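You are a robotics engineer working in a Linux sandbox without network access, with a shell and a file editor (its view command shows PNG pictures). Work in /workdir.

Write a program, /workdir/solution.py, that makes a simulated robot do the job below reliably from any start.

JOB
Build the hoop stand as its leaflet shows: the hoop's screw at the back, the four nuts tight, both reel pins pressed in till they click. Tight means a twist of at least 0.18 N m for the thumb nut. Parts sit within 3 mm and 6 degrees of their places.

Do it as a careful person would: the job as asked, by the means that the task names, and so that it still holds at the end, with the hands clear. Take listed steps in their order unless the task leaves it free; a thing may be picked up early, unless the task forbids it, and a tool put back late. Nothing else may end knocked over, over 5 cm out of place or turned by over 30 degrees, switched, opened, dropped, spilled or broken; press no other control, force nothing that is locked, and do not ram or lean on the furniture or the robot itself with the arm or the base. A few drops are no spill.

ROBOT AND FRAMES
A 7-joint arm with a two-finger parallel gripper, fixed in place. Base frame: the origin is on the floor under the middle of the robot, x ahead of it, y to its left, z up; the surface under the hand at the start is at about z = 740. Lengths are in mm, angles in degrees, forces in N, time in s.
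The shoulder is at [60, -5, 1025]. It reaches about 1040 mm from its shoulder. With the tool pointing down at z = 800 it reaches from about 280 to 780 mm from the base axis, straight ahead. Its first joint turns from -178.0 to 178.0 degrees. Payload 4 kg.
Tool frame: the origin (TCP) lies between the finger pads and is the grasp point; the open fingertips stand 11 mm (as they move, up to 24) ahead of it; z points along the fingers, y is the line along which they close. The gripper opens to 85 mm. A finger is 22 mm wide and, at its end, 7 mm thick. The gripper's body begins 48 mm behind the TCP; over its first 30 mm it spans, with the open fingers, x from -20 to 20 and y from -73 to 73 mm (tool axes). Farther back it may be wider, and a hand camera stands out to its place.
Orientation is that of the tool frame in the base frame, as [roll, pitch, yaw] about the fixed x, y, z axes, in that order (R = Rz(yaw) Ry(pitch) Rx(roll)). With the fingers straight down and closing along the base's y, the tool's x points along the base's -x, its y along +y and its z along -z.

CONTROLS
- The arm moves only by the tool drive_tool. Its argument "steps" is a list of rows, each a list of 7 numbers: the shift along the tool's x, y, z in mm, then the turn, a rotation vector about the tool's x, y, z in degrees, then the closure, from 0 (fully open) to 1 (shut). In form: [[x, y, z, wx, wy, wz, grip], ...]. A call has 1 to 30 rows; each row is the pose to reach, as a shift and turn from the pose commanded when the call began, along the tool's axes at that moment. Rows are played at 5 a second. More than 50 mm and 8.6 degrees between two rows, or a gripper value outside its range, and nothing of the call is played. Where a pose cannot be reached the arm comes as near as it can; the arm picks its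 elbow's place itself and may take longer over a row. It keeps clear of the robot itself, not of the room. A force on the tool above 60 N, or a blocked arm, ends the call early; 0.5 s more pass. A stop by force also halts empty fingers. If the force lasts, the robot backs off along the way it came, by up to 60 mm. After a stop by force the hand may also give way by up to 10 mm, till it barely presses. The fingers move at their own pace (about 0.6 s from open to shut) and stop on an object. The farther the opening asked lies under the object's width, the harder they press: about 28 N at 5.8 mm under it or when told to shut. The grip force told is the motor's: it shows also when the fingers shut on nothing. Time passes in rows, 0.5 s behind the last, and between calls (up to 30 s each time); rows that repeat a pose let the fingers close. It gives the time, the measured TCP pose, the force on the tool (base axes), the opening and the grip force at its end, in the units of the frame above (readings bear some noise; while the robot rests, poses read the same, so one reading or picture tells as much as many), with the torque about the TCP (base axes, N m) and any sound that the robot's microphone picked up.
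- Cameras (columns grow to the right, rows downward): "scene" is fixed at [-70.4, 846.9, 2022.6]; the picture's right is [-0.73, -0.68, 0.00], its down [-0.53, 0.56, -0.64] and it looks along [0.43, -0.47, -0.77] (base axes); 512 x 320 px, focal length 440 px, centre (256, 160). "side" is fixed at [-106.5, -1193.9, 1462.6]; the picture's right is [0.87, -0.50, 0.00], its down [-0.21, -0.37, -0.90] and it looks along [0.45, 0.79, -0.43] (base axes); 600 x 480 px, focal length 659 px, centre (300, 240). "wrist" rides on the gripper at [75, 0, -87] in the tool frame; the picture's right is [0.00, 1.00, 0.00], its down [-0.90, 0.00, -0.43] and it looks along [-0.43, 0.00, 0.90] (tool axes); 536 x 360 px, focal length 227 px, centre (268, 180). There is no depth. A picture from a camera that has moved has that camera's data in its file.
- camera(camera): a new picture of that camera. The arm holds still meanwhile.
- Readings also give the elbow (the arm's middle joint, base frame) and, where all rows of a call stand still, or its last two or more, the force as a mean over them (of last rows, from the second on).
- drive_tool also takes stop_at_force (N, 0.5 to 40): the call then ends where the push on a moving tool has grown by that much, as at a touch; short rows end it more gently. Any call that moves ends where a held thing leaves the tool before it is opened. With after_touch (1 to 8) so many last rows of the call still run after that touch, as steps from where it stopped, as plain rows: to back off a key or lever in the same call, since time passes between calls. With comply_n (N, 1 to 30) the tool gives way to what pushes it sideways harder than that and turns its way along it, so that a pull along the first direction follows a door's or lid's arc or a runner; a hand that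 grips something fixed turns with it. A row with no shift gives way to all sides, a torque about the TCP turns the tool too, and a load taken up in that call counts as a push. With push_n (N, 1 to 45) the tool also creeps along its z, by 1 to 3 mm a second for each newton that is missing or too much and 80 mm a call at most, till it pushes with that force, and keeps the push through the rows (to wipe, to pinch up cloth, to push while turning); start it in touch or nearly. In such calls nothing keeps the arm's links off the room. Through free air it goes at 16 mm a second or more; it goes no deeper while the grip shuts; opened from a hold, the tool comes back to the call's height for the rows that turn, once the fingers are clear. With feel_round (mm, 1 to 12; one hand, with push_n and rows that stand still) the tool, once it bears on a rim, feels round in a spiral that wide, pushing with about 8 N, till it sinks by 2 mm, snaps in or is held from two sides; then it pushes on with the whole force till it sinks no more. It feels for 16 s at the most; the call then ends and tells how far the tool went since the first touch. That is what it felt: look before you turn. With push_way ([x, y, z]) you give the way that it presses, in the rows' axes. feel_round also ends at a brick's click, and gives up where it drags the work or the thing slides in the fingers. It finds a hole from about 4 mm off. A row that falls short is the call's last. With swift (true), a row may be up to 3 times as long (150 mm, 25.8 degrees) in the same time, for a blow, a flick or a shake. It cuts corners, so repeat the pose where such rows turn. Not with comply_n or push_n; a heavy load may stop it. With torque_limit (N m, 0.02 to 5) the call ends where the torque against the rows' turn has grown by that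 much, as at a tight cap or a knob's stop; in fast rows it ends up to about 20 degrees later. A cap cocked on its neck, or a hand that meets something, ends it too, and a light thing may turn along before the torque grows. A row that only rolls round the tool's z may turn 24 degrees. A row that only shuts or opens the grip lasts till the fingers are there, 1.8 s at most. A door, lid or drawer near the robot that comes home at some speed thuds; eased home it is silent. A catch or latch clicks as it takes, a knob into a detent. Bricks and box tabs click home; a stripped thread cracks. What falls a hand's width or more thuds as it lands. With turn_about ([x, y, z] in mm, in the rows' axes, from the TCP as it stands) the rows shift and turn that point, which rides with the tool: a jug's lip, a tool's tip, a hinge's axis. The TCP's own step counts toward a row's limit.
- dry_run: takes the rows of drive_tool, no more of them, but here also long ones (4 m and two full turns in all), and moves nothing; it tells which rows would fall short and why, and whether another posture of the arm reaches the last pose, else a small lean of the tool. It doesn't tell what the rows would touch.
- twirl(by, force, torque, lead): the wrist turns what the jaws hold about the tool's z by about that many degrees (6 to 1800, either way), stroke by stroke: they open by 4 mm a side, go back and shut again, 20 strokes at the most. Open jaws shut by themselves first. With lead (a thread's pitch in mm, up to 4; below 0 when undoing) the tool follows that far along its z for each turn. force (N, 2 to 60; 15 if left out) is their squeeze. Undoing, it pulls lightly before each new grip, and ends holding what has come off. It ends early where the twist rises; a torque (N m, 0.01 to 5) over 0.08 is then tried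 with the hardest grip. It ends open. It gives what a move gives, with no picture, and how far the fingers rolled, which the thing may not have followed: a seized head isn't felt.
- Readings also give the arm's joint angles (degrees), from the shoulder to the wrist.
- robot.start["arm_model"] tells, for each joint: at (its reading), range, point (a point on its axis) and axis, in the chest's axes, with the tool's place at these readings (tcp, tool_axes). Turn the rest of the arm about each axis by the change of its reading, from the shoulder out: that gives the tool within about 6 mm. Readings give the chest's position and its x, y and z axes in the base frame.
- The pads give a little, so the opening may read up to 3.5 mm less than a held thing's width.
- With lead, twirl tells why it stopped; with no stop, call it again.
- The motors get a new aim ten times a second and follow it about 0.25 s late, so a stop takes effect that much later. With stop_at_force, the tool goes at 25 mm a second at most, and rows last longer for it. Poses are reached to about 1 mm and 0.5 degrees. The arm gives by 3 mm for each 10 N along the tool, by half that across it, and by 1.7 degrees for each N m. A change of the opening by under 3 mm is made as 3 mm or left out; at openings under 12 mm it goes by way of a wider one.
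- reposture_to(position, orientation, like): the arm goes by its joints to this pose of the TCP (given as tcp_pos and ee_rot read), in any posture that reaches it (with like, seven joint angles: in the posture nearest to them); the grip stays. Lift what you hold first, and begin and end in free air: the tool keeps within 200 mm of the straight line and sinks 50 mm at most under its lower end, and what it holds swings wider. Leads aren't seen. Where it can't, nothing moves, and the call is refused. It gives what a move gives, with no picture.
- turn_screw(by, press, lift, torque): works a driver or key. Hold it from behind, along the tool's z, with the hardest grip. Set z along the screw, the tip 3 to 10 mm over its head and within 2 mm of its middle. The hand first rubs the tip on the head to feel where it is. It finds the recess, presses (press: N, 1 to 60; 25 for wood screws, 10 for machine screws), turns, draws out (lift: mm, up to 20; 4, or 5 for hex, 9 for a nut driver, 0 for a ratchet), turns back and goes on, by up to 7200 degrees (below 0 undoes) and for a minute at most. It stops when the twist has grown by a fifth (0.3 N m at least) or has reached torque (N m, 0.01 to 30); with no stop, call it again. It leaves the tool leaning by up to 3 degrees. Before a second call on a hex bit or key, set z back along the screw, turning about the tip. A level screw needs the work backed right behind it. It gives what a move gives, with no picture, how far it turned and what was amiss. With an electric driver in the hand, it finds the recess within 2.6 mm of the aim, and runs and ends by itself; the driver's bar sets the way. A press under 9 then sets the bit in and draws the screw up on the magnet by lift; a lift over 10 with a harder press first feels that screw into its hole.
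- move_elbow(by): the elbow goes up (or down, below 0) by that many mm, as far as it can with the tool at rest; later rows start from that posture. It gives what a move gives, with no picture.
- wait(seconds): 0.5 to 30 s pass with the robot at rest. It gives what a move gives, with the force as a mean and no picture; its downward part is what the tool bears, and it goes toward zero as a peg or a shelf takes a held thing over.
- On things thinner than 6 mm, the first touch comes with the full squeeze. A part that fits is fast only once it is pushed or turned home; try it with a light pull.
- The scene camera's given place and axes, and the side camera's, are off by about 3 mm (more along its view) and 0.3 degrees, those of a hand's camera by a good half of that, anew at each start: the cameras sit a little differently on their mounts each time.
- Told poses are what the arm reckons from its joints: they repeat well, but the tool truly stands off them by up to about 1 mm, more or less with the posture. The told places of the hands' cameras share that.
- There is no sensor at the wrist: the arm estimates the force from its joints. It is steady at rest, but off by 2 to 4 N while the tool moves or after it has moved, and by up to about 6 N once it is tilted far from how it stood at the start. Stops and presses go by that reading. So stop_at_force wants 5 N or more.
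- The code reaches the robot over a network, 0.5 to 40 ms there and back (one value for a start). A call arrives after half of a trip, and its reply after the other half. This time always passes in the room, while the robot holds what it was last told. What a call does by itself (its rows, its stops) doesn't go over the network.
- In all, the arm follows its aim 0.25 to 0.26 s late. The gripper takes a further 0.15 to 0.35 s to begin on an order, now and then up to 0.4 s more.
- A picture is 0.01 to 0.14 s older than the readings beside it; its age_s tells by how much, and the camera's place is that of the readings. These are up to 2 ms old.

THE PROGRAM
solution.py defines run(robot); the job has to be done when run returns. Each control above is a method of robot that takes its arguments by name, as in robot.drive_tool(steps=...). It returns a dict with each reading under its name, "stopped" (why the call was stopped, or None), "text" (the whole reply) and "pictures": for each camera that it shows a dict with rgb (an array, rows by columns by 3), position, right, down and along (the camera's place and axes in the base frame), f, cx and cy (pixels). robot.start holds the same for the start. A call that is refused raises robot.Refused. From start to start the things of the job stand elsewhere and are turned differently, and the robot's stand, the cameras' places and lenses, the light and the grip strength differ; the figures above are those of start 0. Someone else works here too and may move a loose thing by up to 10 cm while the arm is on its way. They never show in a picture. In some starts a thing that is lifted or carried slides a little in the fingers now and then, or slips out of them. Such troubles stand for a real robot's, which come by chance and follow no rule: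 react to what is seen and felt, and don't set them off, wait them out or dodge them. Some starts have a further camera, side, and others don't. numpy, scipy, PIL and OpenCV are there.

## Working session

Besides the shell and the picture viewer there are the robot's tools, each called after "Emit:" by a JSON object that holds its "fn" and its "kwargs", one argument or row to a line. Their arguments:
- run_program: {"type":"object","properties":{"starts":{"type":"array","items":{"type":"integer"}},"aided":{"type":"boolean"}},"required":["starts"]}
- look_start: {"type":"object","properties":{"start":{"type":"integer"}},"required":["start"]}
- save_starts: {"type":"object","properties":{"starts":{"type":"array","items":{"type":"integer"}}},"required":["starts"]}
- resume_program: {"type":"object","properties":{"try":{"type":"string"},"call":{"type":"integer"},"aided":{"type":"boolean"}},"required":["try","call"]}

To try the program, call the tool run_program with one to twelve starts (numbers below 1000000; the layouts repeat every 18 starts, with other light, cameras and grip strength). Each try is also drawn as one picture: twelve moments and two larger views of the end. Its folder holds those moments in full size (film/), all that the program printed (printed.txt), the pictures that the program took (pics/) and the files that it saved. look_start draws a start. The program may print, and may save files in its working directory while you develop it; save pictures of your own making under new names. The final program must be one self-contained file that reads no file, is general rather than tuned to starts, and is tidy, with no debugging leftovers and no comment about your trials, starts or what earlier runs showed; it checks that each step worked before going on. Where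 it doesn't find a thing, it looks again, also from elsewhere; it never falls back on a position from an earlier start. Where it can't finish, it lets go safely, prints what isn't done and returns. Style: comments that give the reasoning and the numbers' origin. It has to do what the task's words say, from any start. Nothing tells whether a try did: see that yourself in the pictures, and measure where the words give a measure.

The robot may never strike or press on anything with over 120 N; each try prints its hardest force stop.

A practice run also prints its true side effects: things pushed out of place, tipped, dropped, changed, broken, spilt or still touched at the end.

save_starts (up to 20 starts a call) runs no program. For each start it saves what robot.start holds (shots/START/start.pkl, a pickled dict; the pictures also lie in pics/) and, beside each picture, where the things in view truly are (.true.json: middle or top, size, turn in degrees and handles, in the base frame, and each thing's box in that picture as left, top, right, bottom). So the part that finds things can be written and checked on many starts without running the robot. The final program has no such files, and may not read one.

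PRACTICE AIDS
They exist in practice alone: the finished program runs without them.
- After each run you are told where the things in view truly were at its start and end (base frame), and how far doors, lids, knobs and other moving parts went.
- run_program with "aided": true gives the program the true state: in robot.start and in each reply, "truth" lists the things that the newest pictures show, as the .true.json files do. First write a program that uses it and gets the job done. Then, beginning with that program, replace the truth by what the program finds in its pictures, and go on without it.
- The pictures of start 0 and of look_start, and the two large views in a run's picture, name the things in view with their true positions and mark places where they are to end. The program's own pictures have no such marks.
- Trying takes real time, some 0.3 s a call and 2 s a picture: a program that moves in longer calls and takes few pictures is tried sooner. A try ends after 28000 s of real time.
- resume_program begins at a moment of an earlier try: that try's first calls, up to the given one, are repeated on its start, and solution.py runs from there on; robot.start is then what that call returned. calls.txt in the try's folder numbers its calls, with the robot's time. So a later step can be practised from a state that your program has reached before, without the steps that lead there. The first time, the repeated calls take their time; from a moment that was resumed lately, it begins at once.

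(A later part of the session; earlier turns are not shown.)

```bash
cd /workdir; cat src/e_arm.py src/f_plan.py
```

```text
# ---------------------------------------------------------------- the arm

CAMERA = np.array([75.0, 0.0, -87.0])  # the hand camera's place in the tool frame
WRIST = 310.0                          # from the TCP back to the wrist's pitch joint


def tool(place, yaw, tilt=0.0):
    """The tool pointing down with its camera side toward yaw, the fingers leaning that way by tilt."""
    side = heading(yaw)
    return Pose(place, np.column_stack([side, np.cross(-UP, side), -UP]) @ rot([0, tilt, 0]))


def viewpoint(eye, yaw, tilt):
    """The tool's pose that brings the hand camera to `eye`."""
    return tool(eye, yaw, tilt) @ Pose(-CAMERA)


class Chain:
    """The arm's joints, for telling what it can reach with its elbow straight up."""

    def __init__(self, start):
        model, chest = start["arm_model"], np.array(start["chest position"])
        self.at, self.range = np.array(model["at"]), np.array(model["range"])
        self.points = np.array(model["point"]) + chest
        self.axes = np.array([axis / np.linalg.norm(axis) for axis in model["axis"]])
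        self.tool = Pose(model["tcp"] + chest, Rotation.from_matrix(np.array(model["tool_axes"]).T).as_matrix())
        self.foot = self.points[0] * [1, 1, 0]

    def polar(self, pose, near=0.0):
        """Azimuth, radius, height, lean (two numbers) and roll; the roll is about the last joint's angle."""
        azimuth = bearing(pose.p - self.foot)
        R = rot(-azimuth * UP) @ pose.R
        axis = np.cross(-UP, R[:, 2])
        lean = axis / (np.linalg.norm(axis) + 1e-9) * (180 - pose.lean)
        roll = near + wrap(bearing((rot(-lean) @ R)[:, 0]) - near)
        return np.array([azimuth, apart(pose.p, self.foot), pose.p[2], lean[0], lean[1], roll])

    def pose(self, polar):
        azimuth, radius, height, lean_x, lean_y, roll = polar
        return (Pose(self.foot + heading(azimuth) * radius + height * UP, rot(azimuth * UP) @ rot([lean_x, lean_y, 0]))
                @ tool(np.zeros(3), roll))

    def between(self, corners):
        """Poses along a line through polar corners, at most 20 mm and 4 degrees apart."""
        poses = [self.pose(corners[0])]
        for start, end in zip(corners, corners[1:]):
            turn, out, up, lean_x, lean_y, roll = np.abs(end - start)
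            length = np.linalg.norm([np.radians(turn) * max(start[1], end[1]), out, up])
            count = int(np.ceil(max(length / 20, (turn + roll + np.hypot(lean_x, lean_y)) / 4)))
            poses += [self.pose(start + (end - start) * k / count) for k in range(1, count + 1)]
        return poses

    def forward(self, angles):
        link, points, axes = Pose(np.zeros(3)), [], []
        for point, axis, turn in zip(self.points, self.axes, angles - self.at):
            points.append(link(point))
            axes.append(link.R @ axis)
            R = rot(axis * turn)
            link = link @ Pose(point - R @ point, R)
        return link @ self.tool, np.array(points), np.array(axes)

    def solve(self, pose):
        """Joint angles for this pose with the third joint near 0 and the elbow not quite straight, or None."""
        wrist = pose([0, 0, -WRIST])
        if not 215 < apart(wrist, self.foot) < 735:
            return None
        azimuth = bearing(wrist - self.foot)
        angles = np.array([azimuth, 40, 0, 80, 0, 60, wrap(bearing(pose.R[:, 1]) + 90 - azimuth)])
        low, high = self.range[:, 0] + 3, self.range[:, 1] - 3
        low[3] = 14
        for _ in range(40):
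            now, points, axes = self.forward(angles)
            error = np.r_[(pose.p - now.p) / 300, np.radians(rotvec(pose.R @ now.R.T))]
            slopes = np.vstack([np.cross(axes, now.p - points).T / 300, axes.T, 0.03 * np.eye(7)[2]])
            wanted = np.r_[error, -0.03 * np.radians(angles[2])]
            step = np.degrees(np.linalg.solve(slopes.T @ slopes + 1e-4 * np.eye(7), slopes.T @ wanted))
            moved = np.clip(angles + step * min(1, 20 / (np.abs(step).max() + 1e-9)), low, high) - angles
            angles += moved
            if np.abs(moved).max() < 0.05:
                break
        return angles if np.linalg.norm(error) < 0.004 else None

    def reaches(self, pose, rise=0.0):
        """Whether the arm reaches this pose and those up to `rise` above it, with room to spare in the last joint."""
        solutions = (self.solve(pose.shifted(z * UP)) for z in sorted({0.0, rise / 2, rise}))
        return all(angles is not None and abs(angles[6]) < 160 for angles in solutions)


class Arm:
    """The robot's controls in terms of base-frame poses. `span` is the width of what the jaws hold."""

    def __init__(self, robot):
        self.robot, self.chain = robot, Chain(robot.start)
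        self.closure, self.span, self.sounds = 0.0, None, ""
        self.read(robot.start)

    def read(self, reply):
        self.pose = Pose(reply["tcp_pos"], Rotation.from_euler("xyz", reply["ee_rot"], degrees=True).as_matrix())
        self.joints, self.width = np.array(reply["joint angles"]), reply["grip_width"]
        self.stopped = reply.get("stopped") or ""
        self.twist = -reply["moment"][2]  #DEV
        self.sounds += str(reply.get("heard") or "")

    def call(self, control, **arguments):
        try:
            reply = getattr(self.robot, control)(**arguments)
        except self.robot.Refused as refusal:
            raise Trouble(f"{control} was refused: {refusal}")
        self.read(reply)
        trace(control, arguments, reply)  #DEV
        if self.span and self.width < self.span - 3:
            self.span = None
            raise Trouble("the part slipped out of the fingers")
        return reply

    def view(self):
        """A picture of the hand camera; the pause is longer than a picture's age."""
        self.call("wait", seconds=0.5)
        picture = self.robot.camera(camera="wrist")["pictures"]["wrist"]
        PICTURES[0] += 1; CALLS[0] += 1  #DEV
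        return View(picture, self.width, holding=bool(self.span))

    def drive(self, poses, **options):
        """Plays these poses as rows, 20 to a call so that no call turns by half a turn. False if stopped."""
        for first in range(0, len(poses), 20):
            rows = [[*self.pose.step_to(pose).tolist(), self.closure] for pose in poses[first:first + 20]]
            self.call("drive_tool", steps=rows, **options)
            if self.stopped:
                return False
        return True

    def line(self, goal, stride=40.0, **options):
        whole = self.pose.step_to(goal)
        count = int(np.ceil(max(np.linalg.norm(whole[:3]) / stride, np.linalg.norm(whole[3:]) / 7.5, 1)))
        return self.drive([self.pose.stepped(whole * k / count) for k in range(1, count + 1)], **options)

    def reposture(self, goal):
        """Goes to the goal by the joints, so that the elbow ends straight up."""
        self.call("reposture_to", position=goal.p.tolist(), like=self.chain.solve(goal).tolist(),
                  orientation=Rotation.from_matrix(goal.R).as_euler("xyz", degrees=True).tolist())

    def roll(self, by, stride=16.0, lead=0.0):
        """Turns the tool about its z, clockwise as seen along it, and ahead by `lead` for each turn."""
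        turns = np.linspace(0, by, int(abs(by) / stride + 0.99) + 1)[1:].tolist()
        if turns:
            self.call("drive_tool", steps=[[0, 0, lead * turn / 360, 0, 0, turn, self.closure] for turn in turns])

    def roll_to(self, angle):
        """Rolls until the last joint stands at about this angle."""
        self.roll(self.chain.polar(self.pose, self.joints[6])[5] - angle)

    def lift(self, by):
        return self.line(self.pose.shifted(by * UP))

    def settle(self, goal, tolerance=0.3):
        """Nudges the tool to the goal. The joints stick and then overshoot, so small errors are taken by 0.6."""
        for _ in range(8):
            distance, angle = self.pose.gap(goal)
            if apart(self.pose.p, goal.p) < tolerance and distance < tolerance + 0.7 and angle < 0.7:
                break
            self.line(self.pose.stepped(self.pose.step_to(goal) * (0.6 if distance < 1.5 and angle < 1.5 else 1.0)))

    def sink(self, goal, force, stride=4.0):
        """Goes down to the goal until the push has grown by `force`. Returns how far above the goal it ended."""
        self.line(goal, stride, stop_at_force=force)
        return self.pose.p[2] - goal.p[2]

    def press(self, goal, force, stride=4.0):
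        """Like sink, but aims deeper by what the arm gives (0.3 mm a newton), so that the force is reached."""
        depth = 2 + 0.35 * force
        return self.sink(goal.shifted(-depth * UP), force, stride) - depth

    def jaws(self, opening):
        if opening:
            self.span = None
        self.closure = float(np.clip(1 - opening / 85, 0, 1))
        self.call("drive_tool", steps=[[0.0] * 6 + [self.closure]])


# ---------------------------------------------------------------- planning

TIGHT_SPOT = 1.5  # the crowding of a hand that has 2.5 mm to spare


def tip_ahead(opening):
    """How far the fingertips stand ahead of the TCP: they swing on 57 mm links, 11 when open, 25 when shut."""
    return np.sqrt(57.15 ** 2 - (opening / 2 - 5) ** 2) - 32.1


def box_points(spacing, *sides):
    axes = [np.linspace(low, high, int(np.ceil((high - low) / spacing)) + 1) for low, high in sides]
    grid = np.stack(np.meshgrid(*axes), -1).reshape(-1, 3)
    return grid[((grid == grid.min(0)) | (grid == grid.max(0))).any(1)]


@functools.lru_cache(None)
def hand_points(opening):
    """Points on the hand in the tool frame: fingertip, finger, knuckle; palm, body and camera (6 mm oversize)."""
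    tip, pad = tip_ahead(opening), opening / 2
    finger = np.vstack([box_points(5.5, (-11, 11), (pad, pad + 7), (tip - 8, tip)),
                        box_points(7, (-11, 11), (pad, pad + 14), (tip - 45, tip - 8)),
                        box_points(10, (-20, 20), (max(pad, 10), pad + 32), (-48, tip - 45))])
    return np.vstack([finger, finger * [1, -1, 1],
                      box_points(10, (-20, 20), (-55, 55), (-78, -48)),
                      box_points(16, (-61, 51), (-51, 51), (-300, -72)),
                      box_points(14, (39, 106), (-51, 51), (-126, -74))])


def crowding(world, pose, opening, skip=None):
    """The cost of bringing the hand straight down to this pose: 0 in free air, infinite if it would touch.

    Heights are known better than places, so what lies just under the fingertips costs little.
    """
    points = pose(hand_points(round(opening)))
    if points[:, 2].min() < TABLE + 1:
        return np.inf
    cost = 0.0
    for distance in world.distances(np.vstack([points + z * UP for z in (0, 5, 35)]), skip):
        if distance.min() < 1.2:
            return np.inf
        cost += 4 * np.exp(-distance[len(points):].min() / 2.5)
    return cost


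def cheapest(options, price):
    """The (cost, result) of the best option. Options are (least cost, item); price(item) gives (more cost, result)."""
    best = (np.inf, None)
    for least, item in sorted(options, key=lambda option: option[0]):
        if least > best[0] - 0.3:
            break
        more, result = price(item)
        if least + more < best[0]:
            best = (least + more, result)
    return best


class Seat:
    """A part's place in the base's frame, `depth` under the height at which it may first touch.

    Within `slack` of its place the part is past every edge on which it could catch.
    """

    def __init__(self, kind, at, z, depth, slack, force=6.0):
        self.kind, self.pose, self.depth, self.slack, self.force = kind, Pose([*at, z]), depth, slack, force
        self.part, self.done, self.turned = None, False, 0.0


class Grip:
    """The pads' middles (10 behind the tips) `aside` of a part's `spot`, with no finger corner under `floor`."""

    def __init__(self, part, spot, yaw, tilt, width, floor, aside):
        point, lean = part(spot) + aside * heading(yaw), np.radians(abs(tilt))
        rise = max(floor - (point[2] - 10 * np.cos(lean) - 11 * np.sin(lean)), 0)
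        self.pose = tool(point + rise * UP, yaw, tilt) @ Pose([0, 0, 10 - tip_ahead(width)])
        self.part, self.width, self.tilt, self.opening, self.crowding = part, width, tilt, None, None
        self.hold = self.pose.inverse() @ part
        self.slant = 180 - self.hold.lean  # the tool's lean when the part stands upright
        self.skew = abs(wrap(np.degrees(np.arcsin(self.hold.R[1, 2] * 0.999)), 90))  # between the pads and the part's faces
        # Over the table the hand can lean by 55, or by 42 with its camera underneath. That decides
        # whether it can set the part on its foot (0), only on its side (1), or only on its head (2).
        self.stage = int(self.slant > (55 if self.hold.R[0, 2] > 0 else 42)) + int(self.slant > 132)


# Grips on a lying pin as (place along it, width, turn from its foot, tilt). With the fingers leaning
# toward the foot it can go straight into its hole; the others serve to lay it down elsewhere.
PIN_GRIPS = ([(place, 6, 0, tilt) for place in (38, 45) for tilt in (55, 50, 62)]
             + [(place, width, turn, 0) for place, width in ((36, 6), (48, 6), (60, 6), (15, 18), (8, 18))
                for turn in (0, 180)]
             + [(35, 70, turn, 0) for turn in (90, -90)] + [(15, 18, turn, 25) for turn in (0, 180)])
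TILTS = (0, 10, -10, 20, -20, 25, 32, 40, 50, 60)


def grips(kind, pose, fine=False):
    """The ways to grip a part that stands or lies like this; if fine, many more, also off the pads' middles."""
    width, height, floor = kind.grip
    asides = (0, 6, -6) if fine and not kind.wall else (0,)
    if kind.wall or not pose.lying:
        spots = [(0 * UP, yaw) for yaw in range(0, 360, 5 if fine else 15)]
        if kind.wall:
            spots = [(kind.wall[0] * way, bearing(pose.R @ way) + side) for way in heading(kind.wall[1]) for side in (90, -90)]
        if kind is BLOCK:
            spots = [(x * heading(0), pose.yaw + side) for x in (0, 18, -18, 34, -34) for side in (0, 180)]
        return [Grip(pose, spot + height * UP, yaw, tilt, width, pose([spot, spot + kind.height * UP])[:, 2].min() + floor, aside)
                for spot, yaw in spots for tilt in TILTS for aside in asides]
    ways = [pose] + [pose @ kind.inverted] * kind.reversible
    choices = PIN_GRIPS if kind is PIN else (
        [(max(height, 15), width, 0, tilt) for tilt in (50, 60)]
        + [(share * kind.height, width, turn, tilt) for share in (0.5, 0.2, 0.8) for turn in (0, 180) for tilt in (0, 20, 35)]
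        + [(kind.height / 2, kind.height, turn, tilt) for turn in (90, -90) for tilt in (0, 20, 35)])
    if fine:
        choices = [(*spot, tilt) for spot in sorted({choice[:3] for choice in choices}) for tilt in TILTS + (-32,)]
    # The fingertips go nearly as low as the part does, or as a last resort just past its axis.
    return [Grip(way, place * UP, bearing(-way.R[:, 2]) + turn, tilt, span, floor, aside)
            for way in ways for place, span, turn, tilt in choices
            for floor, aside in [(kind.ground(pose) + 1.5, aside) for aside in asides] + [(way(place * UP)[2] - 3, 0)] * fine]


class Planner:
    """Chooses grips, turns, resting places and routes that the arm reaches and that leave room round the hand."""

    def __init__(self, arm, world):
        self.arm, self.chain, self.world = arm, arm.chain, world

    def strain(self, pose):
        """A small cost that keeps the last joint near its middle."""
        return 0.003 * abs(self.chain.polar(pose)[5])

    def price(self, pose, opening, rise, skip=None):
        return crowding(self.world, pose, opening, skip) if self.chain.reaches(pose, rise) else np.inf

    def seating(self, thing, grip, seat):
        """Cost and pose, in the base's frame, of the best turn in which to bring the part to its seat."""
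        def price(place):
            pose = self.world.base.pose @ place @ grip.hold.inverse()
            return self.price(pose, grip.width + 10, seat.depth + 75, thing), place

        places = [seat.pose @ Pose.flat(0, 0, 0, turn) for turn in range(0, 360, thing.kind.period or 15)]
        return cheapest([(self.strain(self.world.base.pose @ place @ grip.hold.inverse()), place) for place in places], price)

    def grip(self, thing, seat=None, steady=False):
        """The best grip for bringing a thing to its seat, or without a seat the best upright one; None if there is none.

        A grip costs 2.5 for each further grip that it calls for. With steady, the hand would rather not turn.
        """
        def detour(grip):
            if seat is None or grip.slant <= thing.kind.tilt:
                return 0.0
            return 2.5 if thing.kind is PIN else 2.5 * (1 + grip.stage)

        def least_cost(grip):
            cost = 0.012 * abs(grip.tilt) + 0.15 * max(grip.skew - 8, 0) + self.strain(grip.pose) + detour(grip)
            cost += 1.5 * sum(np.less(grip.pose.gap(failure), (6, 20)).all() for failure in thing.failures)
            return cost + (0.7 if steady and self.arm.pose.gap(grip.pose)[1] > 7 else 0.0)

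        def price(grip):
            if crowding(self.world, grip.pose, grip.width + 8) == np.inf or not self.chain.reaches(grip.pose, 120):
                return np.inf, None
            grip.crowding, grip.opening = min((crowding(self.world, grip.pose, opening), opening)
                                              for opening in (min(grip.width + 20, 85), grip.width + 13, grip.width + 8))
            if grip.crowding < np.inf:  # nor may the jaws catch anything else as they shut
                grip.crowding = max(grip.crowding, crowding(self.world, grip.pose, grip.width, thing))
            if seat and grip.crowding < np.inf and not detour(grip):
                return grip.crowding + min(self.seating(thing, grip, seat)[0], 2.5), grip
            return grip.crowding, grip

        def best(fine):
            choices = [grip for grip in grips(thing.kind, thing.pose, fine) if seat or grip.tilt == 0]
            return cheapest([(least_cost(grip), grip) for grip in choices], price)[1]

        return best(False) or best(True)

    def hindrance(self, thing, seat):
        """A loose neighbour without which the thing could be gripped with ease, and a grip on that neighbour."""
        world = self.world
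        loose = [other for other in world.things if other.kind.grip and other is not thing and other.place is None and not other.lost]
        for other in sorted(loose, key=lambda other: other.kind.distance(other.pose.inverse()(thing.middle)))[:3]:
            world.things.remove(other)
            grip = self.grip(thing, seat)
            world.things.append(other)
            if grip and grip.crowding < TIGHT_SPOT and self.grip(other):
                return other, self.grip(other)
        return None, None

    def lookout(self, grip):
        """The grip's pose drawn back along the fingers, which brings the part to the picture's middle."""
        poses = [grip.pose @ Pose([0, 0, -back]) for back in (65, 90, 120, 160)]
        return next((pose for pose in poses if self.price(pose, grip.opening, 60) < 0.5), grip.pose.shifted(80 * UP))

    def resting_place(self, thing, grip):
        """A pose on free table for the held part, from which it can be gripped better."""
        world, kind = self.world, thing.kind
        if kind is BLOCK:  # it is no part of the stand, and has to stay within 50 of its place
            poses = [grip.part.shifted(30 * heading(way)) for way in range(0, 360, 20)]
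            return max((pose for pose in poses if self.price(pose @ grip.hold.inverse(), grip.width + 12, 60, thing) < 1), default=None,
                       key=lambda pose: min((near.min() for near in world.distances(pose(kind.solids[0].rim + 5 * UP), thing)), default=99))
        stage = 1 if kind is PIN else grip.stage
        if stage == 1:  # the side on which the hand is comes uppermost
            rest = kind.lying @ Pose.flat(0, 0, 0, -bearing(-grip.hold.R[2]))
        else:
            rest = kind.inverted if stage else Pose(0 * UP)
        inland = cv2.distanceTransform(world.table, cv2.DIST_L2, 3)[::8, ::8] * STEP
        rows, columns = np.nonzero(inland > min(kind.size, 60) + 40)
        spots = np.c_[world.corner + 8 * STEP * np.c_[columns, rows], 0 * rows]
        room = np.min(list(world.distances(spots + (TABLE + 5) * UP, thing)), 0) - kind.size
        options = []
        for spot, free in zip(spots, room):
            azimuth, radius = bearing(spot - self.chain.foot), apart(spot, self.chain.foot)
            if free > 12 and 330 < radius < 680:
                cost = 2 * np.exp(-free / 20) + apart(spot, thing.pose.p) / 150 + abs(radius - 550) / 200
                options.append((cost, (spot, azimuth)))

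        def price(option):
            spot, azimuth = option
            turns = range(-90, 91, 30) if stage == 1 else range(0, 360, 30)
            poses = [Pose.flat(*spot[:2], TABLE, azimuth + turn) @ rest for turn in turns]
            return cheapest([(self.strain(pose @ grip.hold.inverse()), pose) for pose in poses], price_turn)

        def price_turn(pose):
            # A leaning hand's fingertips may meet the table a few mm before the part does.
            cost = self.price((pose @ grip.hold.inverse()).shifted(5 * UP), grip.width + 12, 120, thing)
            if stage and cost < np.inf:
                follow = next(way for way in grips(kind, pose) if way.tilt == 50)
                cost += self.price(follow.pose, follow.width + 13, 120, thing)
            return cost, pose

        return cheapest(sorted(options, key=lambda option: option[0])[:150], price)[1]

    def route(self, goal, held=None, hold=None):
        """The middle part of the way to the goal: round the arm's foot, as low as leaves 18 mm over everything.

        Where the leaflet is in the way, or the arm can't lift so far out, the hand is drawn in toward the robot.
        """
        def corners_over(polar, level, limit):
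            z = max(polar[2], level)
            return [np.r_[polar[:2], z if polar[1] <= limit else min(z, polar[2] + 60), polar[3:]],
                    np.r_[polar[0], min(polar[1], limit), z, polar[3:]]]

        chain, angles = self.chain, self.chain.solve(goal)
        if angles is None:
            raise Trouble("a pose is out of reach")
        start, end = chain.polar(self.arm.pose, self.arm.joints[6]), chain.polar(goal, angles[6])
        points = hand_points(round(self.arm.width))[::2]
        if held:
            points = np.vstack([points, hold(held.kind.points)])
        ways = sorted(itertools.product(np.arange(min(start[2], end[2]), 1150, 20), (1000, 660, 580, 480, 380)),
                      key=lambda way: way[0] - way[1] / 4)
        for margin, way in itertools.product((18, 6), ways):
            corners = corners_over(start, *way) + corners_over(end, *way)[::-1]
            poses = chain.between(corners)
            swept = np.vstack([pose(points) for pose in poses])
            if (swept[:, 2].min() > TABLE + margin
                    and all(distance.min() > margin for distance in self.world.distances(swept, held))
                    and all(chain.solve(chain.pose(np.r_[corner[:5], 0])) is not None
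                            for corner in corners if not np.array_equal(corner, start))):
                return poses
        raise Trouble("there is no free way to a pose")
```

```bash
cd /workdir; sed -n 1,270p src/g_job.py
```

```text
# ---------------------------------------------------------------- the job

# A nut (pitch 1) meets the clamp ring after some 2050 to 2160 degrees. Up to RUN_DOWN it turns freely and
# may be spun fast; on a tight nut a fast stroke would fling the stand about.
RUN_DOWN, HOME = 1920, 2160
STROKE = 240  # what the last joint has to spare to both sides of its middle, with the elbow still well up


def seats():
    """The leaflet's steps. Heights over the table: base 22, pillars 77, seat ring 86, hoop 102, rods 123.

    A nut sinks 6 onto its stud before the thread takes it; a pin's stub is 10 long and tight in its hole.
    """
    return ([Seat(PILLAR, rod, 22, 101, 15) for rod in RODS]
            + [Seat(SEAT, MIDDLE, 77, 46, 15), Seat(HOOP, MIDDLE, 86, 6, 2.2), Seat(CLAMP, MIDDLE, 102, 21, 6)]
            + [Seat(NUT, rod, 117, 6, 2.2) for rod in RODS]
            + [Seat(PIN, hole, 12, 10, 7, force=12) for hole in (BACK_HOLE, MIDDLE_HOLE)]
            + [Seat(GREEN, MIDDLE_HOLE, 32, 50, 12), Seat(PURPLE, BACK_HOLE, 32, 50, 12), Seat(CUSHION, RECESS, 12, 10, 5)])


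class Job:
    """The steps of the work. While a part is `held`, `hold` is its latest measured pose in the tool frame."""

    def __init__(self, robot):
        self.arm, self.seats, self.scene = Arm(robot), seats(), View(robot.start["pictures"]["scene"])
        self.world = self.planner = self.front = self.held = self.grip = self.hold = None
        self.moved_aside = []

    # -------- moving and looking

    def travel(self, goal):
        """Straight up, over, and straight down to the goal."""
        arm = self.arm
        poses = self.planner.route(goal, self.held, self.hold)
        note('travel', goal.p, 'top', max(pose.p[2] for pose in poses))  #DEV
        free = arm.pose.gap(poses[0])[0] < 1 or arm.line(poses[0])
        if abs(arm.joints[2]) > 30:  # the elbow has sagged to one side
            arm.call("move_elbow", by=200)
        free = free and arm.drive(poses[:0:-2][::-1])
        if free and arm.pose.gap(poses[-1])[0] > 8:
            arm.call("move_elbow", by=200)
            free = arm.line(poses[-1])
        if not free or arm.pose.gap(poses[-1])[0] > 8 or (poses[-1].gap(goal)[0] > 1 and not arm.line(goal)):
            raise Trouble("the arm did not get to its pose")

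    def look(self, target=None):
        view = self.world.adopt(self.arm.view())
        note('look', PICTURES[0], self.arm.pose.p)  #DEV
        if self.held:
            self.held.pose = self.arm.pose @ self.hold
        snapshot(self)  #DEV
        self.world.review(view, target, self.held)
        return view

    def views_from(self, poses):
        views = []
        for pose in poses:
            if self.planner.price(pose, 85, 0) < 0.1:
                self.travel(pose)
                views.append(self.arm.view())
                if self.world: snapshot(self)  #DEV
        return views

    def sweep(self):
        """Pictures of the whole table, from two arcs that pass over the leaflet."""
        arcs = ((440, 1180, 10, (55, 20, -20, -55)), (700, 1200, 20, (-50, -17, 17, 50)))
        return self.views_from(
            viewpoint(self.arm.chain.foot + radius * heading(self.front + turn) + height * UP, self.front + turn, tilt)
            for radius, height, tilt, turns in arcs for turn in turns)

    def circle(self, place, spread=0.0):
        """Closer pictures of one place with the hand turned four ways, from `spread` to each side so that heights show."""
        foot, poses = self.arm.chain.foot, []
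        for turn, side, height, tilt in ((0, -0.6, 1080, 20), (120, 1, 1030, 0), (40, 1, 1000, -10), (-120, 1, 1030, 0)):
            yaw = bearing(place - foot) + turn
            eye = np.clip(apart(place, foot), 380, 680) * heading(yaw - turn) + side * spread * heading(yaw)
            poses.append(viewpoint(foot + eye + height * UP, yaw, tilt))
        return self.views_from(poses)

    def outlook(self):
        """A pose high over the table's near side, clear of everything on it."""
        return viewpoint(self.arm.chain.foot + 440 * heading(self.front) + 1180 * UP, self.front, 10)

    def straighten(self):
        """Brings the elbow straight up, whatever the arm's posture. If that is refused, the posture has to do."""
        self.arm.lift(max(1090 - self.arm.pose.p[2], 0))
        with contextlib.suppress(Trouble):
            self.arm.reposture(self.outlook())

    def survey(self):
        """Finds the table in the scene camera's picture and all else with the hand camera."""
        self.planner = Planner(self.arm, World([self.scene]))
        self.front = bearing(self.planner.world.centre - self.arm.chain.foot[:2])
        self.arm.jaws(85)
        self.straighten()
        views = self.sweep()
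        self.world = self.planner.world = world = World(views)
        world.search(views, [BASE, LEAFLET])
        if not world.all(BASE):
            raise Trouble("the stand's base is not in sight")
        close = [world.adopt(view) for view in self.circle(world.base.pose.p)]
        if not world.calibrate(close):
            raise Trouble("the stand's base could not be measured")
        world.search([world.adopt(view) for view in views + close])

    def find(self, kind):
        """The loose things of a kind: any that fell onto the stand, then the nearest.

        If one is missing, it looks where that was, then at the whole table, then closely at each part of it.
        """
        world, foot, views = self.world, self.arm.chain.foot, []
        places = [thing.pose.p for thing in world.all(kind) if thing.lost][:1]
        corners = [foot + radius * heading(self.front + turn) for turn in (45, 0, -45) for radius in (380, 680)]
        for attempt, place in enumerate(places + [None] + corners):
            if kind not in world.missing():
                break
            self.arm.jaws(85)
            del views[4:]  # the first, close pictures may hold a faint likeness that proves the best
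            for view in self.sweep() if place is None else self.circle(place, 90):
                world.notice_losses(world.adopt(view))
                views.append(view)
            note('find', kind.name, place, PICTURES[0], len(views))  #DEV
            world.search(views, fallen=None if kind is BASE else kind, bar=CLEAR if attempt < len(places) else PLAIN)
        loose = [thing for thing in world.all(kind) if not thing.lost and thing.place is None]
        if not loose:
            raise Impasse(f"a {kind.name} is not to be found")
        return sorted(loose, key=lambda thing: (not kind.raised(thing.pose), apart(thing.pose.p, foot)))

    # -------- taking and putting down

    def approach(self, thing, grip, seat=None):
        """Brings the open jaws round a thing after a close look at it; returns the grip as it is then."""
        arm = self.arm
        for _ in range(4):
            arm.jaws(grip.opening)
            self.travel(self.planner.lookout(grip))
            self.look(thing)
            if thing.lost:
                raise Trouble(f"the {thing.kind.name} is not where it was")
            planned, grip = grip, self.planner.grip(thing, seat, steady=True)
            if grip is None:
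                raise Trouble(f"there is no room to grip the {thing.kind.name}")
            note('grip', thing.kind.name, thing.pose, grip.pose.p, 'yaw', bearing(grip.pose.R[:, 1]) + 90, 'tilt', grip.tilt, 'w', grip.width, grip.opening, 'slant', grip.slant)  #DEV
            if np.less(planned.pose.gap(grip.pose), (15, 25)).all():
                break
        if grip.opening != planned.opening:
            arm.jaws(grip.opening)
        hover = grip.pose.shifted(45 * UP)
        if not np.less(arm.pose.gap(hover), (25, 8)).all():
            self.travel(hover)
        arm.settle(hover, 1.0)
        # The force estimate drifts in motion, so only a second stop is taken as a touch.
        if arm.sink(grip.pose, 7) > 2 and arm.sink(grip.pose, 7) > 2:
            thing.failures.append(grip.pose)
            arm.lift(45)
            raise Trouble(f"the fingers met something beside the {thing.kind.name}")
        arm.settle(grip.pose, 0.4 if thing.place else 0.8)
        return grip

    def take(self, thing, grip, seat=None):
        arm = self.arm
        grip = self.approach(thing, grip, seat)
        arm.jaws(0)
        if not -4.5 < arm.width - grip.width < 4:
            thing.failures.append(grip.pose)
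            if arm.width < 1.5:
                thing.lost = True
                self.world.mirages.append(thing.pose)
            self.let_go(grip.opening)
            raise Trouble(f"the jaws did not shut on the {thing.kind.name}")
        # The jaws centre the part between them; the tool's other errors stay.
        grip.hold = grip.hold.shifted(-grip.pose.inverse()(arm.pose.p) * [1, 0, 1])
        self.held, self.grip, self.hold, arm.span = thing, grip, grip.hold, arm.width
        thing.place, thing.faint = None, False

    def let_go(self, opening):
        self.arm.jaws(min(opening, 85))
        self.held = None
        self.arm.lift(75)

    def gauge(self, view):
        """Measures the held part: as it was gripped, unless only a slide between the pads fits. False if neither does."""
        tcp, kind = self.arm.pose, self.held.kind
        # Flat pads let a part slide along them and swing about the tool's y. A ring's curved wall may also twist.
        roll, twist, twists = (1.0, 1.5, (0, 10, -10)) if kind.wall else (0.2, 0.2, (0,))
        pads = tcp @ Pose([0, 0, tip_ahead(self.arm.width) - 10])

        def fit(pose, leeway, windows):
            return fit_edges([view], kind, pose, leeway, windows, pads, lenient=True)

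        firm = fit(tcp @ self.grip.hold, [1.0, 0.7, 0.3, 0.2, 0.7, twist], (4, 2.5, 1.5, 1.5))
        note('  gauge', kind.name, 'firm', firm.share, firm.count, (tcp @ self.grip.hold).step_to(firm.pose))  #DEV
        if firm.share < 0.5:
            poses = [pads.stepped([0, 0, down, 0, swing, turn]) @ pads.inverse() @ firm.pose
                     for down in (0, 5) for swing in (0, 10, -10, 20, -20) for turn in twists]
            for _ in range(3 if kind.wall else 1):  # a fit from far off gets only part of the way
                fits = sorted((fit(pose, [4, 0.7, 6, roll, 8, 3 * twist], (10, 6, 3, 1.5, 1.5)) for pose in poses),
                              key=lambda way: -way.count)
                slid, poses = fits[0], [way.pose for way in fits[:3]]
            note('  slid', slid.share, slid.count, pads.step_to(slid.pose @ (tcp @ self.grip.hold).inverse() @ pads))  #DEV
            if slid.share > 0.45 and slid.count > 1.5 * firm.count + 3:
                self.grip.hold = self.hold = tcp.inverse() @ slid.pose
                return True
        if firm.share > 0.3:
            self.hold = tcp.inverse() @ firm.pose
        return firm.share > 0.3

    def aim(self, place, height, strict=False):
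        """Brings the held part `height` over place(), by pictures. Returns the tool's pose with the part there.

        If strict, it does not go on with a part that it could not measure.
        """
        goal = place() @ self.hold.inverse()
        for _ in range(4):
            high = goal.shifted((height + 14) * UP)
            if not np.less(self.arm.pose.gap(high), (20, 12)).all():
                self.travel(high)
            else:
                self.arm.settle(high, 1.0)
            if not self.gauge(self.look()) and strict:
                raise Trouble(f"the {self.held.kind.name} hangs askew in the fingers")
            before, goal = goal, place() @ self.hold.inverse()
            if np.less(before.gap(goal), (2.5, 2.5)).all():
                break
        self.arm.settle(goal.shifted(height * UP))
        return goal

    def put_down(self):
        """Sets the held part on free table, or failing that back where it was taken."""
        thing, grip = self.held, self.grip
        pose = self.planner.resting_place(thing, grip)
        if pose is None:
            pose = grip.part
            thing.failures.append(grip.pose)
        note('put down', thing.kind.name, pose)  #DEV
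        self.arm.press(self.aim(lambda: pose, 10), 5, stride=3)
        thing.pose = pose
        self.let_go(grip.width + 12)

    # -------- building in

    def feel_in(self, seat, goal, pitch, probes):
        """Lowers the part. Where it catches at the mouth, it tries the points of a sunflower spiral in turn.

        Once threaded it can only catch on a shoulder, as under a rod's stud. Rubbing to and fro both
        ways then takes its bore over the middle, where it drops in.
        """
        arm, force, highest = self.arm, seat.force, 0.0
        for probe in range(1, probes + 1):
            left = arm.press(Pose([*arm.pose.p[:2], goal.p[2]], goal.R), force)
            note('  probe', left, (arm.pose.p - goal.p)[:2])  #DEV
            if left < seat.slack:
                return True
            highest = max(highest, left)
            if seat.kind is PIN and left < highest - 1.3:  # pushes on the same wood end within 1 mm of each other
                arm.lift(20)
                raise Trouble("the reel pin gives way in the fingers")
            if left < seat.depth - 6:
                force, pressed = 12, Pose(arm.pose.p - 2 * UP, goal.R)
                arm.drive([pressed.shifted(by * heading(40 * probe + way))
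                           for way in (0, 90) for by in (0.7, 1.4, 2, 1, 0, -1, -2, -1.3, -0.6, 0)])
            else:
                arm.lift(3)
                aside = goal.p + pitch * np.sqrt(probe) * heading(137.5 * probe)
                arm.settle(Pose([*aside[:2], arm.pose.p[2]], goal.R), 0.35)
        arm.line(goal.shifted((seat.depth + 12) * UP))
        return False
```

```bash
cd /workdir; sed -n 271,510p src/g_job.py
```

```text
    def insert(self, seat, place):
        thing, arm = self.held, self.arm
        arm.sounds = ""
        for pitch, probes in ((0.55, 9), (0.75, 16)):
            # A ring that is lowered askew may be knocked out of the fingers and catch on the rods.
            goal = self.aim(lambda: self.world.base.pose @ place, seat.depth + 6, strict=bool(thing.kind.wall))
            if self.world.base.lost:
                raise Trouble("the stand's base is not where it was")
            if self.feel_in(seat, goal, pitch, probes):
                break
        else:
            raise Trouble(f"the {thing.kind.name} would not go in")
        if thing.kind is PIN:  # it clicks at about 15 N
            left = arm.press(Pose([*arm.pose.p[:2], goal.p[2]], goal.R), 24, stride=2)
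            note('  pressed', left, arm.sounds)  #DEV
            place = place if "snap" in arm.sounds else place.shifted(max(left, 0) * UP)
        seat.part, seat.done = thing, thing.kind is not NUT and (thing.kind is not PIN or "snap" in arm.sounds)
        thing.place, thing.pose = place, self.world.base.pose @ place
        self.let_go(self.grip.width + 10)

    def choose(self, seat):
        """A part for this seat and a grip on it. If all lie in tight spots, a neighbour is moved aside first."""
        things = self.find(seat.kind)
        plans = [(thing, self.planner.grip(thing, seat)) for thing in things]
        plans = sorted(((thing, grip) for thing, grip in plans if grip), key=lambda plan: plan[1].crowding > TIGHT_SPOT)
        if not plans or plans[0][1].crowding > TIGHT_SPOT:
            other, grip = self.planner.hindrance(things[0], seat)
            if other and other not in self.moved_aside:
                note('ASIDE', other.kind.name)  #DEV
                self.take(other, grip)
                self.moved_aside.append(other)
                self.put_down()
                return self.choose(seat)
        if not plans:
            things[0].lost = True  # so that it is looked at again from close by
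            raise Trouble(f"there is no room to grip a {seat.kind.name}")
        return plans[0]

    def fill(self, seat):
        """Fetches a part and builds it in. One that can't be gripped as its seat needs is first set down elsewhere."""
        if seat.part:
            return self.confirm(seat)
        self.find(BASE)
        thing, grip = self.choose(seat)
        for _ in range(3):
            self.take(thing, grip, seat)
            place = self.planner.seating(thing, self.grip, seat)[1] if self.grip.slant <= seat.kind.tilt else None
            if place:
                self.insert(seat, place)
                return self.confirm(seat)
            self.put_down()
            grip = self.planner.grip(thing, seat)
            if grip is None:
                break
        raise Trouble(f"no grip on the {seat.kind.name} suits its place")

    def confirm(self, seat):
        """Checks in pictures that the part sits in its place; if not, it counts as loose again.

        Most parts have too little play to sit askew. The hoop may, so it gets pictures from all round.
        """
        thing, kind = seat.part, seat.kind

        def measure(views):
            return fit_edges(views, kind, thing.pose, [1.5, 1.5, 1.5, 1, 1, 1.5], (6, 3, 1.5, 1.5), lenient=True)

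        fit = measure([self.look()])
        note('CONFIRM', kind.name, fit.share, fit.count, thing.pose.step_to(fit.pose))  #DEV
        if fit.share < 0.35 or kind is HOOP:
            fit = measure([self.world.adopt(view) for view in self.circle(thing.pose.p)])
            note('CONFIRM2', kind.name, fit.share, fit.count, thing.pose.step_to(fit.pose))  #DEV
        askew = kind is HOOP and abs(wrap(fit.pose.yaw - self.world.base.pose.yaw)) > 3.5
        if fit.share < 0.25 or askew:
            seat.part, seat.done, thing.place = None, False, None
            thing.pose, thing.lost = Pose.flat(*thing.pose.p, fit.pose.yaw), fit.share < 0.25
            raise Trouble(f"the {kind.name} does not sit in its place")

    def reach_for(self, seat):
        """Brings the open jaws, upright, round a part that is built in."""
        self.find(BASE)
        seat.part.lost = False
        grip = self.planner.grip(seat.part)
        if grip is None:
            raise Trouble(f"there is no room to grip the {seat.kind.name}")
        return self.approach(seat.part, grip)

    def regrip(self):
        """Takes a new grip on a nut, so that a STROKE is left to turn."""
        arm = self.arm
        arm.jaws(33)
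        arm.roll_to(STROKE / 2)
        arm.jaws(0)
        if abs(arm.width - NUT.grip[0]) > 3:
            self.let_go(45)
            raise Trouble("the jaws did not shut on the thumb nut")

    def turn(self, seat, by, stride):
        """Turns the gripped nut and follows it down its thread."""
        down = (min(seat.turned + by, HOME) - min(seat.turned, HOME)) / 360
        seat.turned += by
        seat.part.place = seat.part.place.shifted(-down * UP)
        seat.part.pose = seat.part.pose.shifted(-down * UP)
        self.arm.roll(by, stride, lead=down * 360 / by)

    def leave_nut(self):
        self.arm.jaws(37)
        self.arm.lift(20)
        self.arm.roll_to(0)
        self.arm.lift(55)

    def run_down(self, seat):
        """Spins a nut down to just over the clamp ring. What a stop leaves undone is done slowly later."""
        self.reach_for(seat)
        while seat.turned < RUN_DOWN:
            self.regrip()
            self.turn(seat, STROKE, 16)
            if self.arm.stopped:
                break
        self.leave_nut()

    def turn_till_slip(self, seat):
        """One slow stroke, which ends early when the pads have slipped over two of the nut's twelve knurls.

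        At the full squeeze that takes 0.25 N m or more, against the 0.18 asked for. The wrist's own
        torque reading is too noisy to tell, but the opening rises and falls with each knurl that
        passes, and stays as it is while the nut follows. Returns about how far the nut followed.
        """
        self.regrip()
        widths = [self.arm.width]
        twists = []  #DEV
        while 5 * len(widths) <= STROKE and not seat.done:
            self.turn(seat, 5, 5)
            widths.append(self.arm.width)
            twists.append(round(self.arm.twist, 2))  #DEV
            ways = np.sign(np.diff(widths))
            seat.done = np.count_nonzero(np.diff(ways[ways != 0])) >= 3
        note('RIPPLE', seat.turned, widths, 'twist', twists)  #DEV
        return 5 * max(len(widths) - 1 - 14 * seat.done, 0)  # the two knurls take up to 14 steps

    def make_tight(self, seat):
        """Turns a nut until it is tight. Returns whether it gave by more than a knurl."""
        self.reach_for(seat)
        seat.done, followed = False, 0
        while not seat.done and followed < 1440:
            followed += self.turn_till_slip(seat)
        self.leave_nut()
        note('SCREW', seat.turned, seat.done, followed)  #DEV
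        if not seat.done:
            raise Impasse("a thumb nut turns and turns without getting tight")
        return followed > 30

    def tighten(self, nuts):
        """Goes round the nuts crosswise. One that gives may ease the others, so these are then tried again."""
        settled = 0
        for seat in nuts * 4:
            fresh = not seat.done
            gave = self.persist(self.make_tight, seat)
            settled = 1 if fresh or gave else settled + 1
            if settled == len(nuts):
                return
        raise Impasse("the thumb nuts do not stay tight")

    def click(self, seat):
        """Presses a pin that has not clicked yet again, harder and with the hand upright."""
        grip = self.reach_for(seat)
        self.arm.jaws(0)
        self.arm.sounds = ""
        self.arm.press(grip.pose.shifted(-10 * UP), 34, stride=2)
        seat.done = "snap" in self.arm.sounds
        seat.part.place = seat.pose
        self.let_go(grip.opening)

    # -------- the whole

    def recover(self):
        """Empties the hand after a mishap. A part that slipped out is no longer an obstacle where it hung."""
        if self.held and self.arm.span:
            self.arm.call("wait", seconds=1.0)
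            self.put_down()
        elif self.held:
            self.held.pose, self.held.lost, self.held = Pose(self.arm.pose.p * [1, 1, 0]), True, None
        if self.world and abs(self.arm.joints[2]) > 80:  # from here move_elbow would go the wrong way round
            self.arm.jaws(45)
            self.straighten()

    def persist(self, step, *arguments):
        """Does a step, and after a mishap does it again."""
        for _ in range(8):
            try:
                self.recover()
                return step(*arguments)
            except Trouble as trouble:
                print(f"Trying again: {trouble}.")
                note('TROUBLE', trouble)  #DEV
        raise Impasse("the same step keeps failing")

    def build(self):
        self.persist(self.survey)
        nuts = [seat for seat in self.seats if seat.kind is NUT]
        for index, seat in enumerate(self.seats):
            if index in SKIP: continue  #DEV
            note('STEP', index, seat.kind.name, 'call', CALLS[0])  #DEV
            self.persist(self.fill, seat)
            if seat.kind is NUT:
                if 'twirl' in SKIP: seat.done = True; continue  #DEV
                # A nut tightened alone would tip the clamp ring, so all four are run down first.
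                self.persist(self.run_down, seat)
                if seat is nuts[-1]:
                    self.tighten(nuts[::-1])
            elif not seat.done:
                self.persist(self.click, seat)

    def withdraw(self):
        """Sets down what is held and takes the hand clear."""
        try:
            self.recover()
        except Trouble:
            if self.arm.span:  # lower it straight down until it rests on something
                self.arm.press(self.arm.pose.shifted((TABLE - self.arm.pose.p[2]) * UP), 6)
                self.let_go(self.grip.width + 12)
        if self.world:
            self.travel(self.outlook())


def run(robot):
    LOG[0] = open('log.txt', 'w')  #DEV
    job = Job(robot)
    try:
        job.build()
    except Impasse as impasse:
        print(f"Stopped: {impasse}.")
    try:
        job.withdraw()
    except (Trouble, Impasse) as trouble:
        print(f"The hand could not be taken clear: {trouble}.")
    undone = [seat.kind.name for seat in job.seats if not seat.done]
    print("Not done: " + ", ".join(undone) + "." if undone else "The hoop stand is built.")
    note('END', CALLS[0]); pickle.dump(SNAPS, open('snaps.pkl', 'wb'))  #DEV
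```

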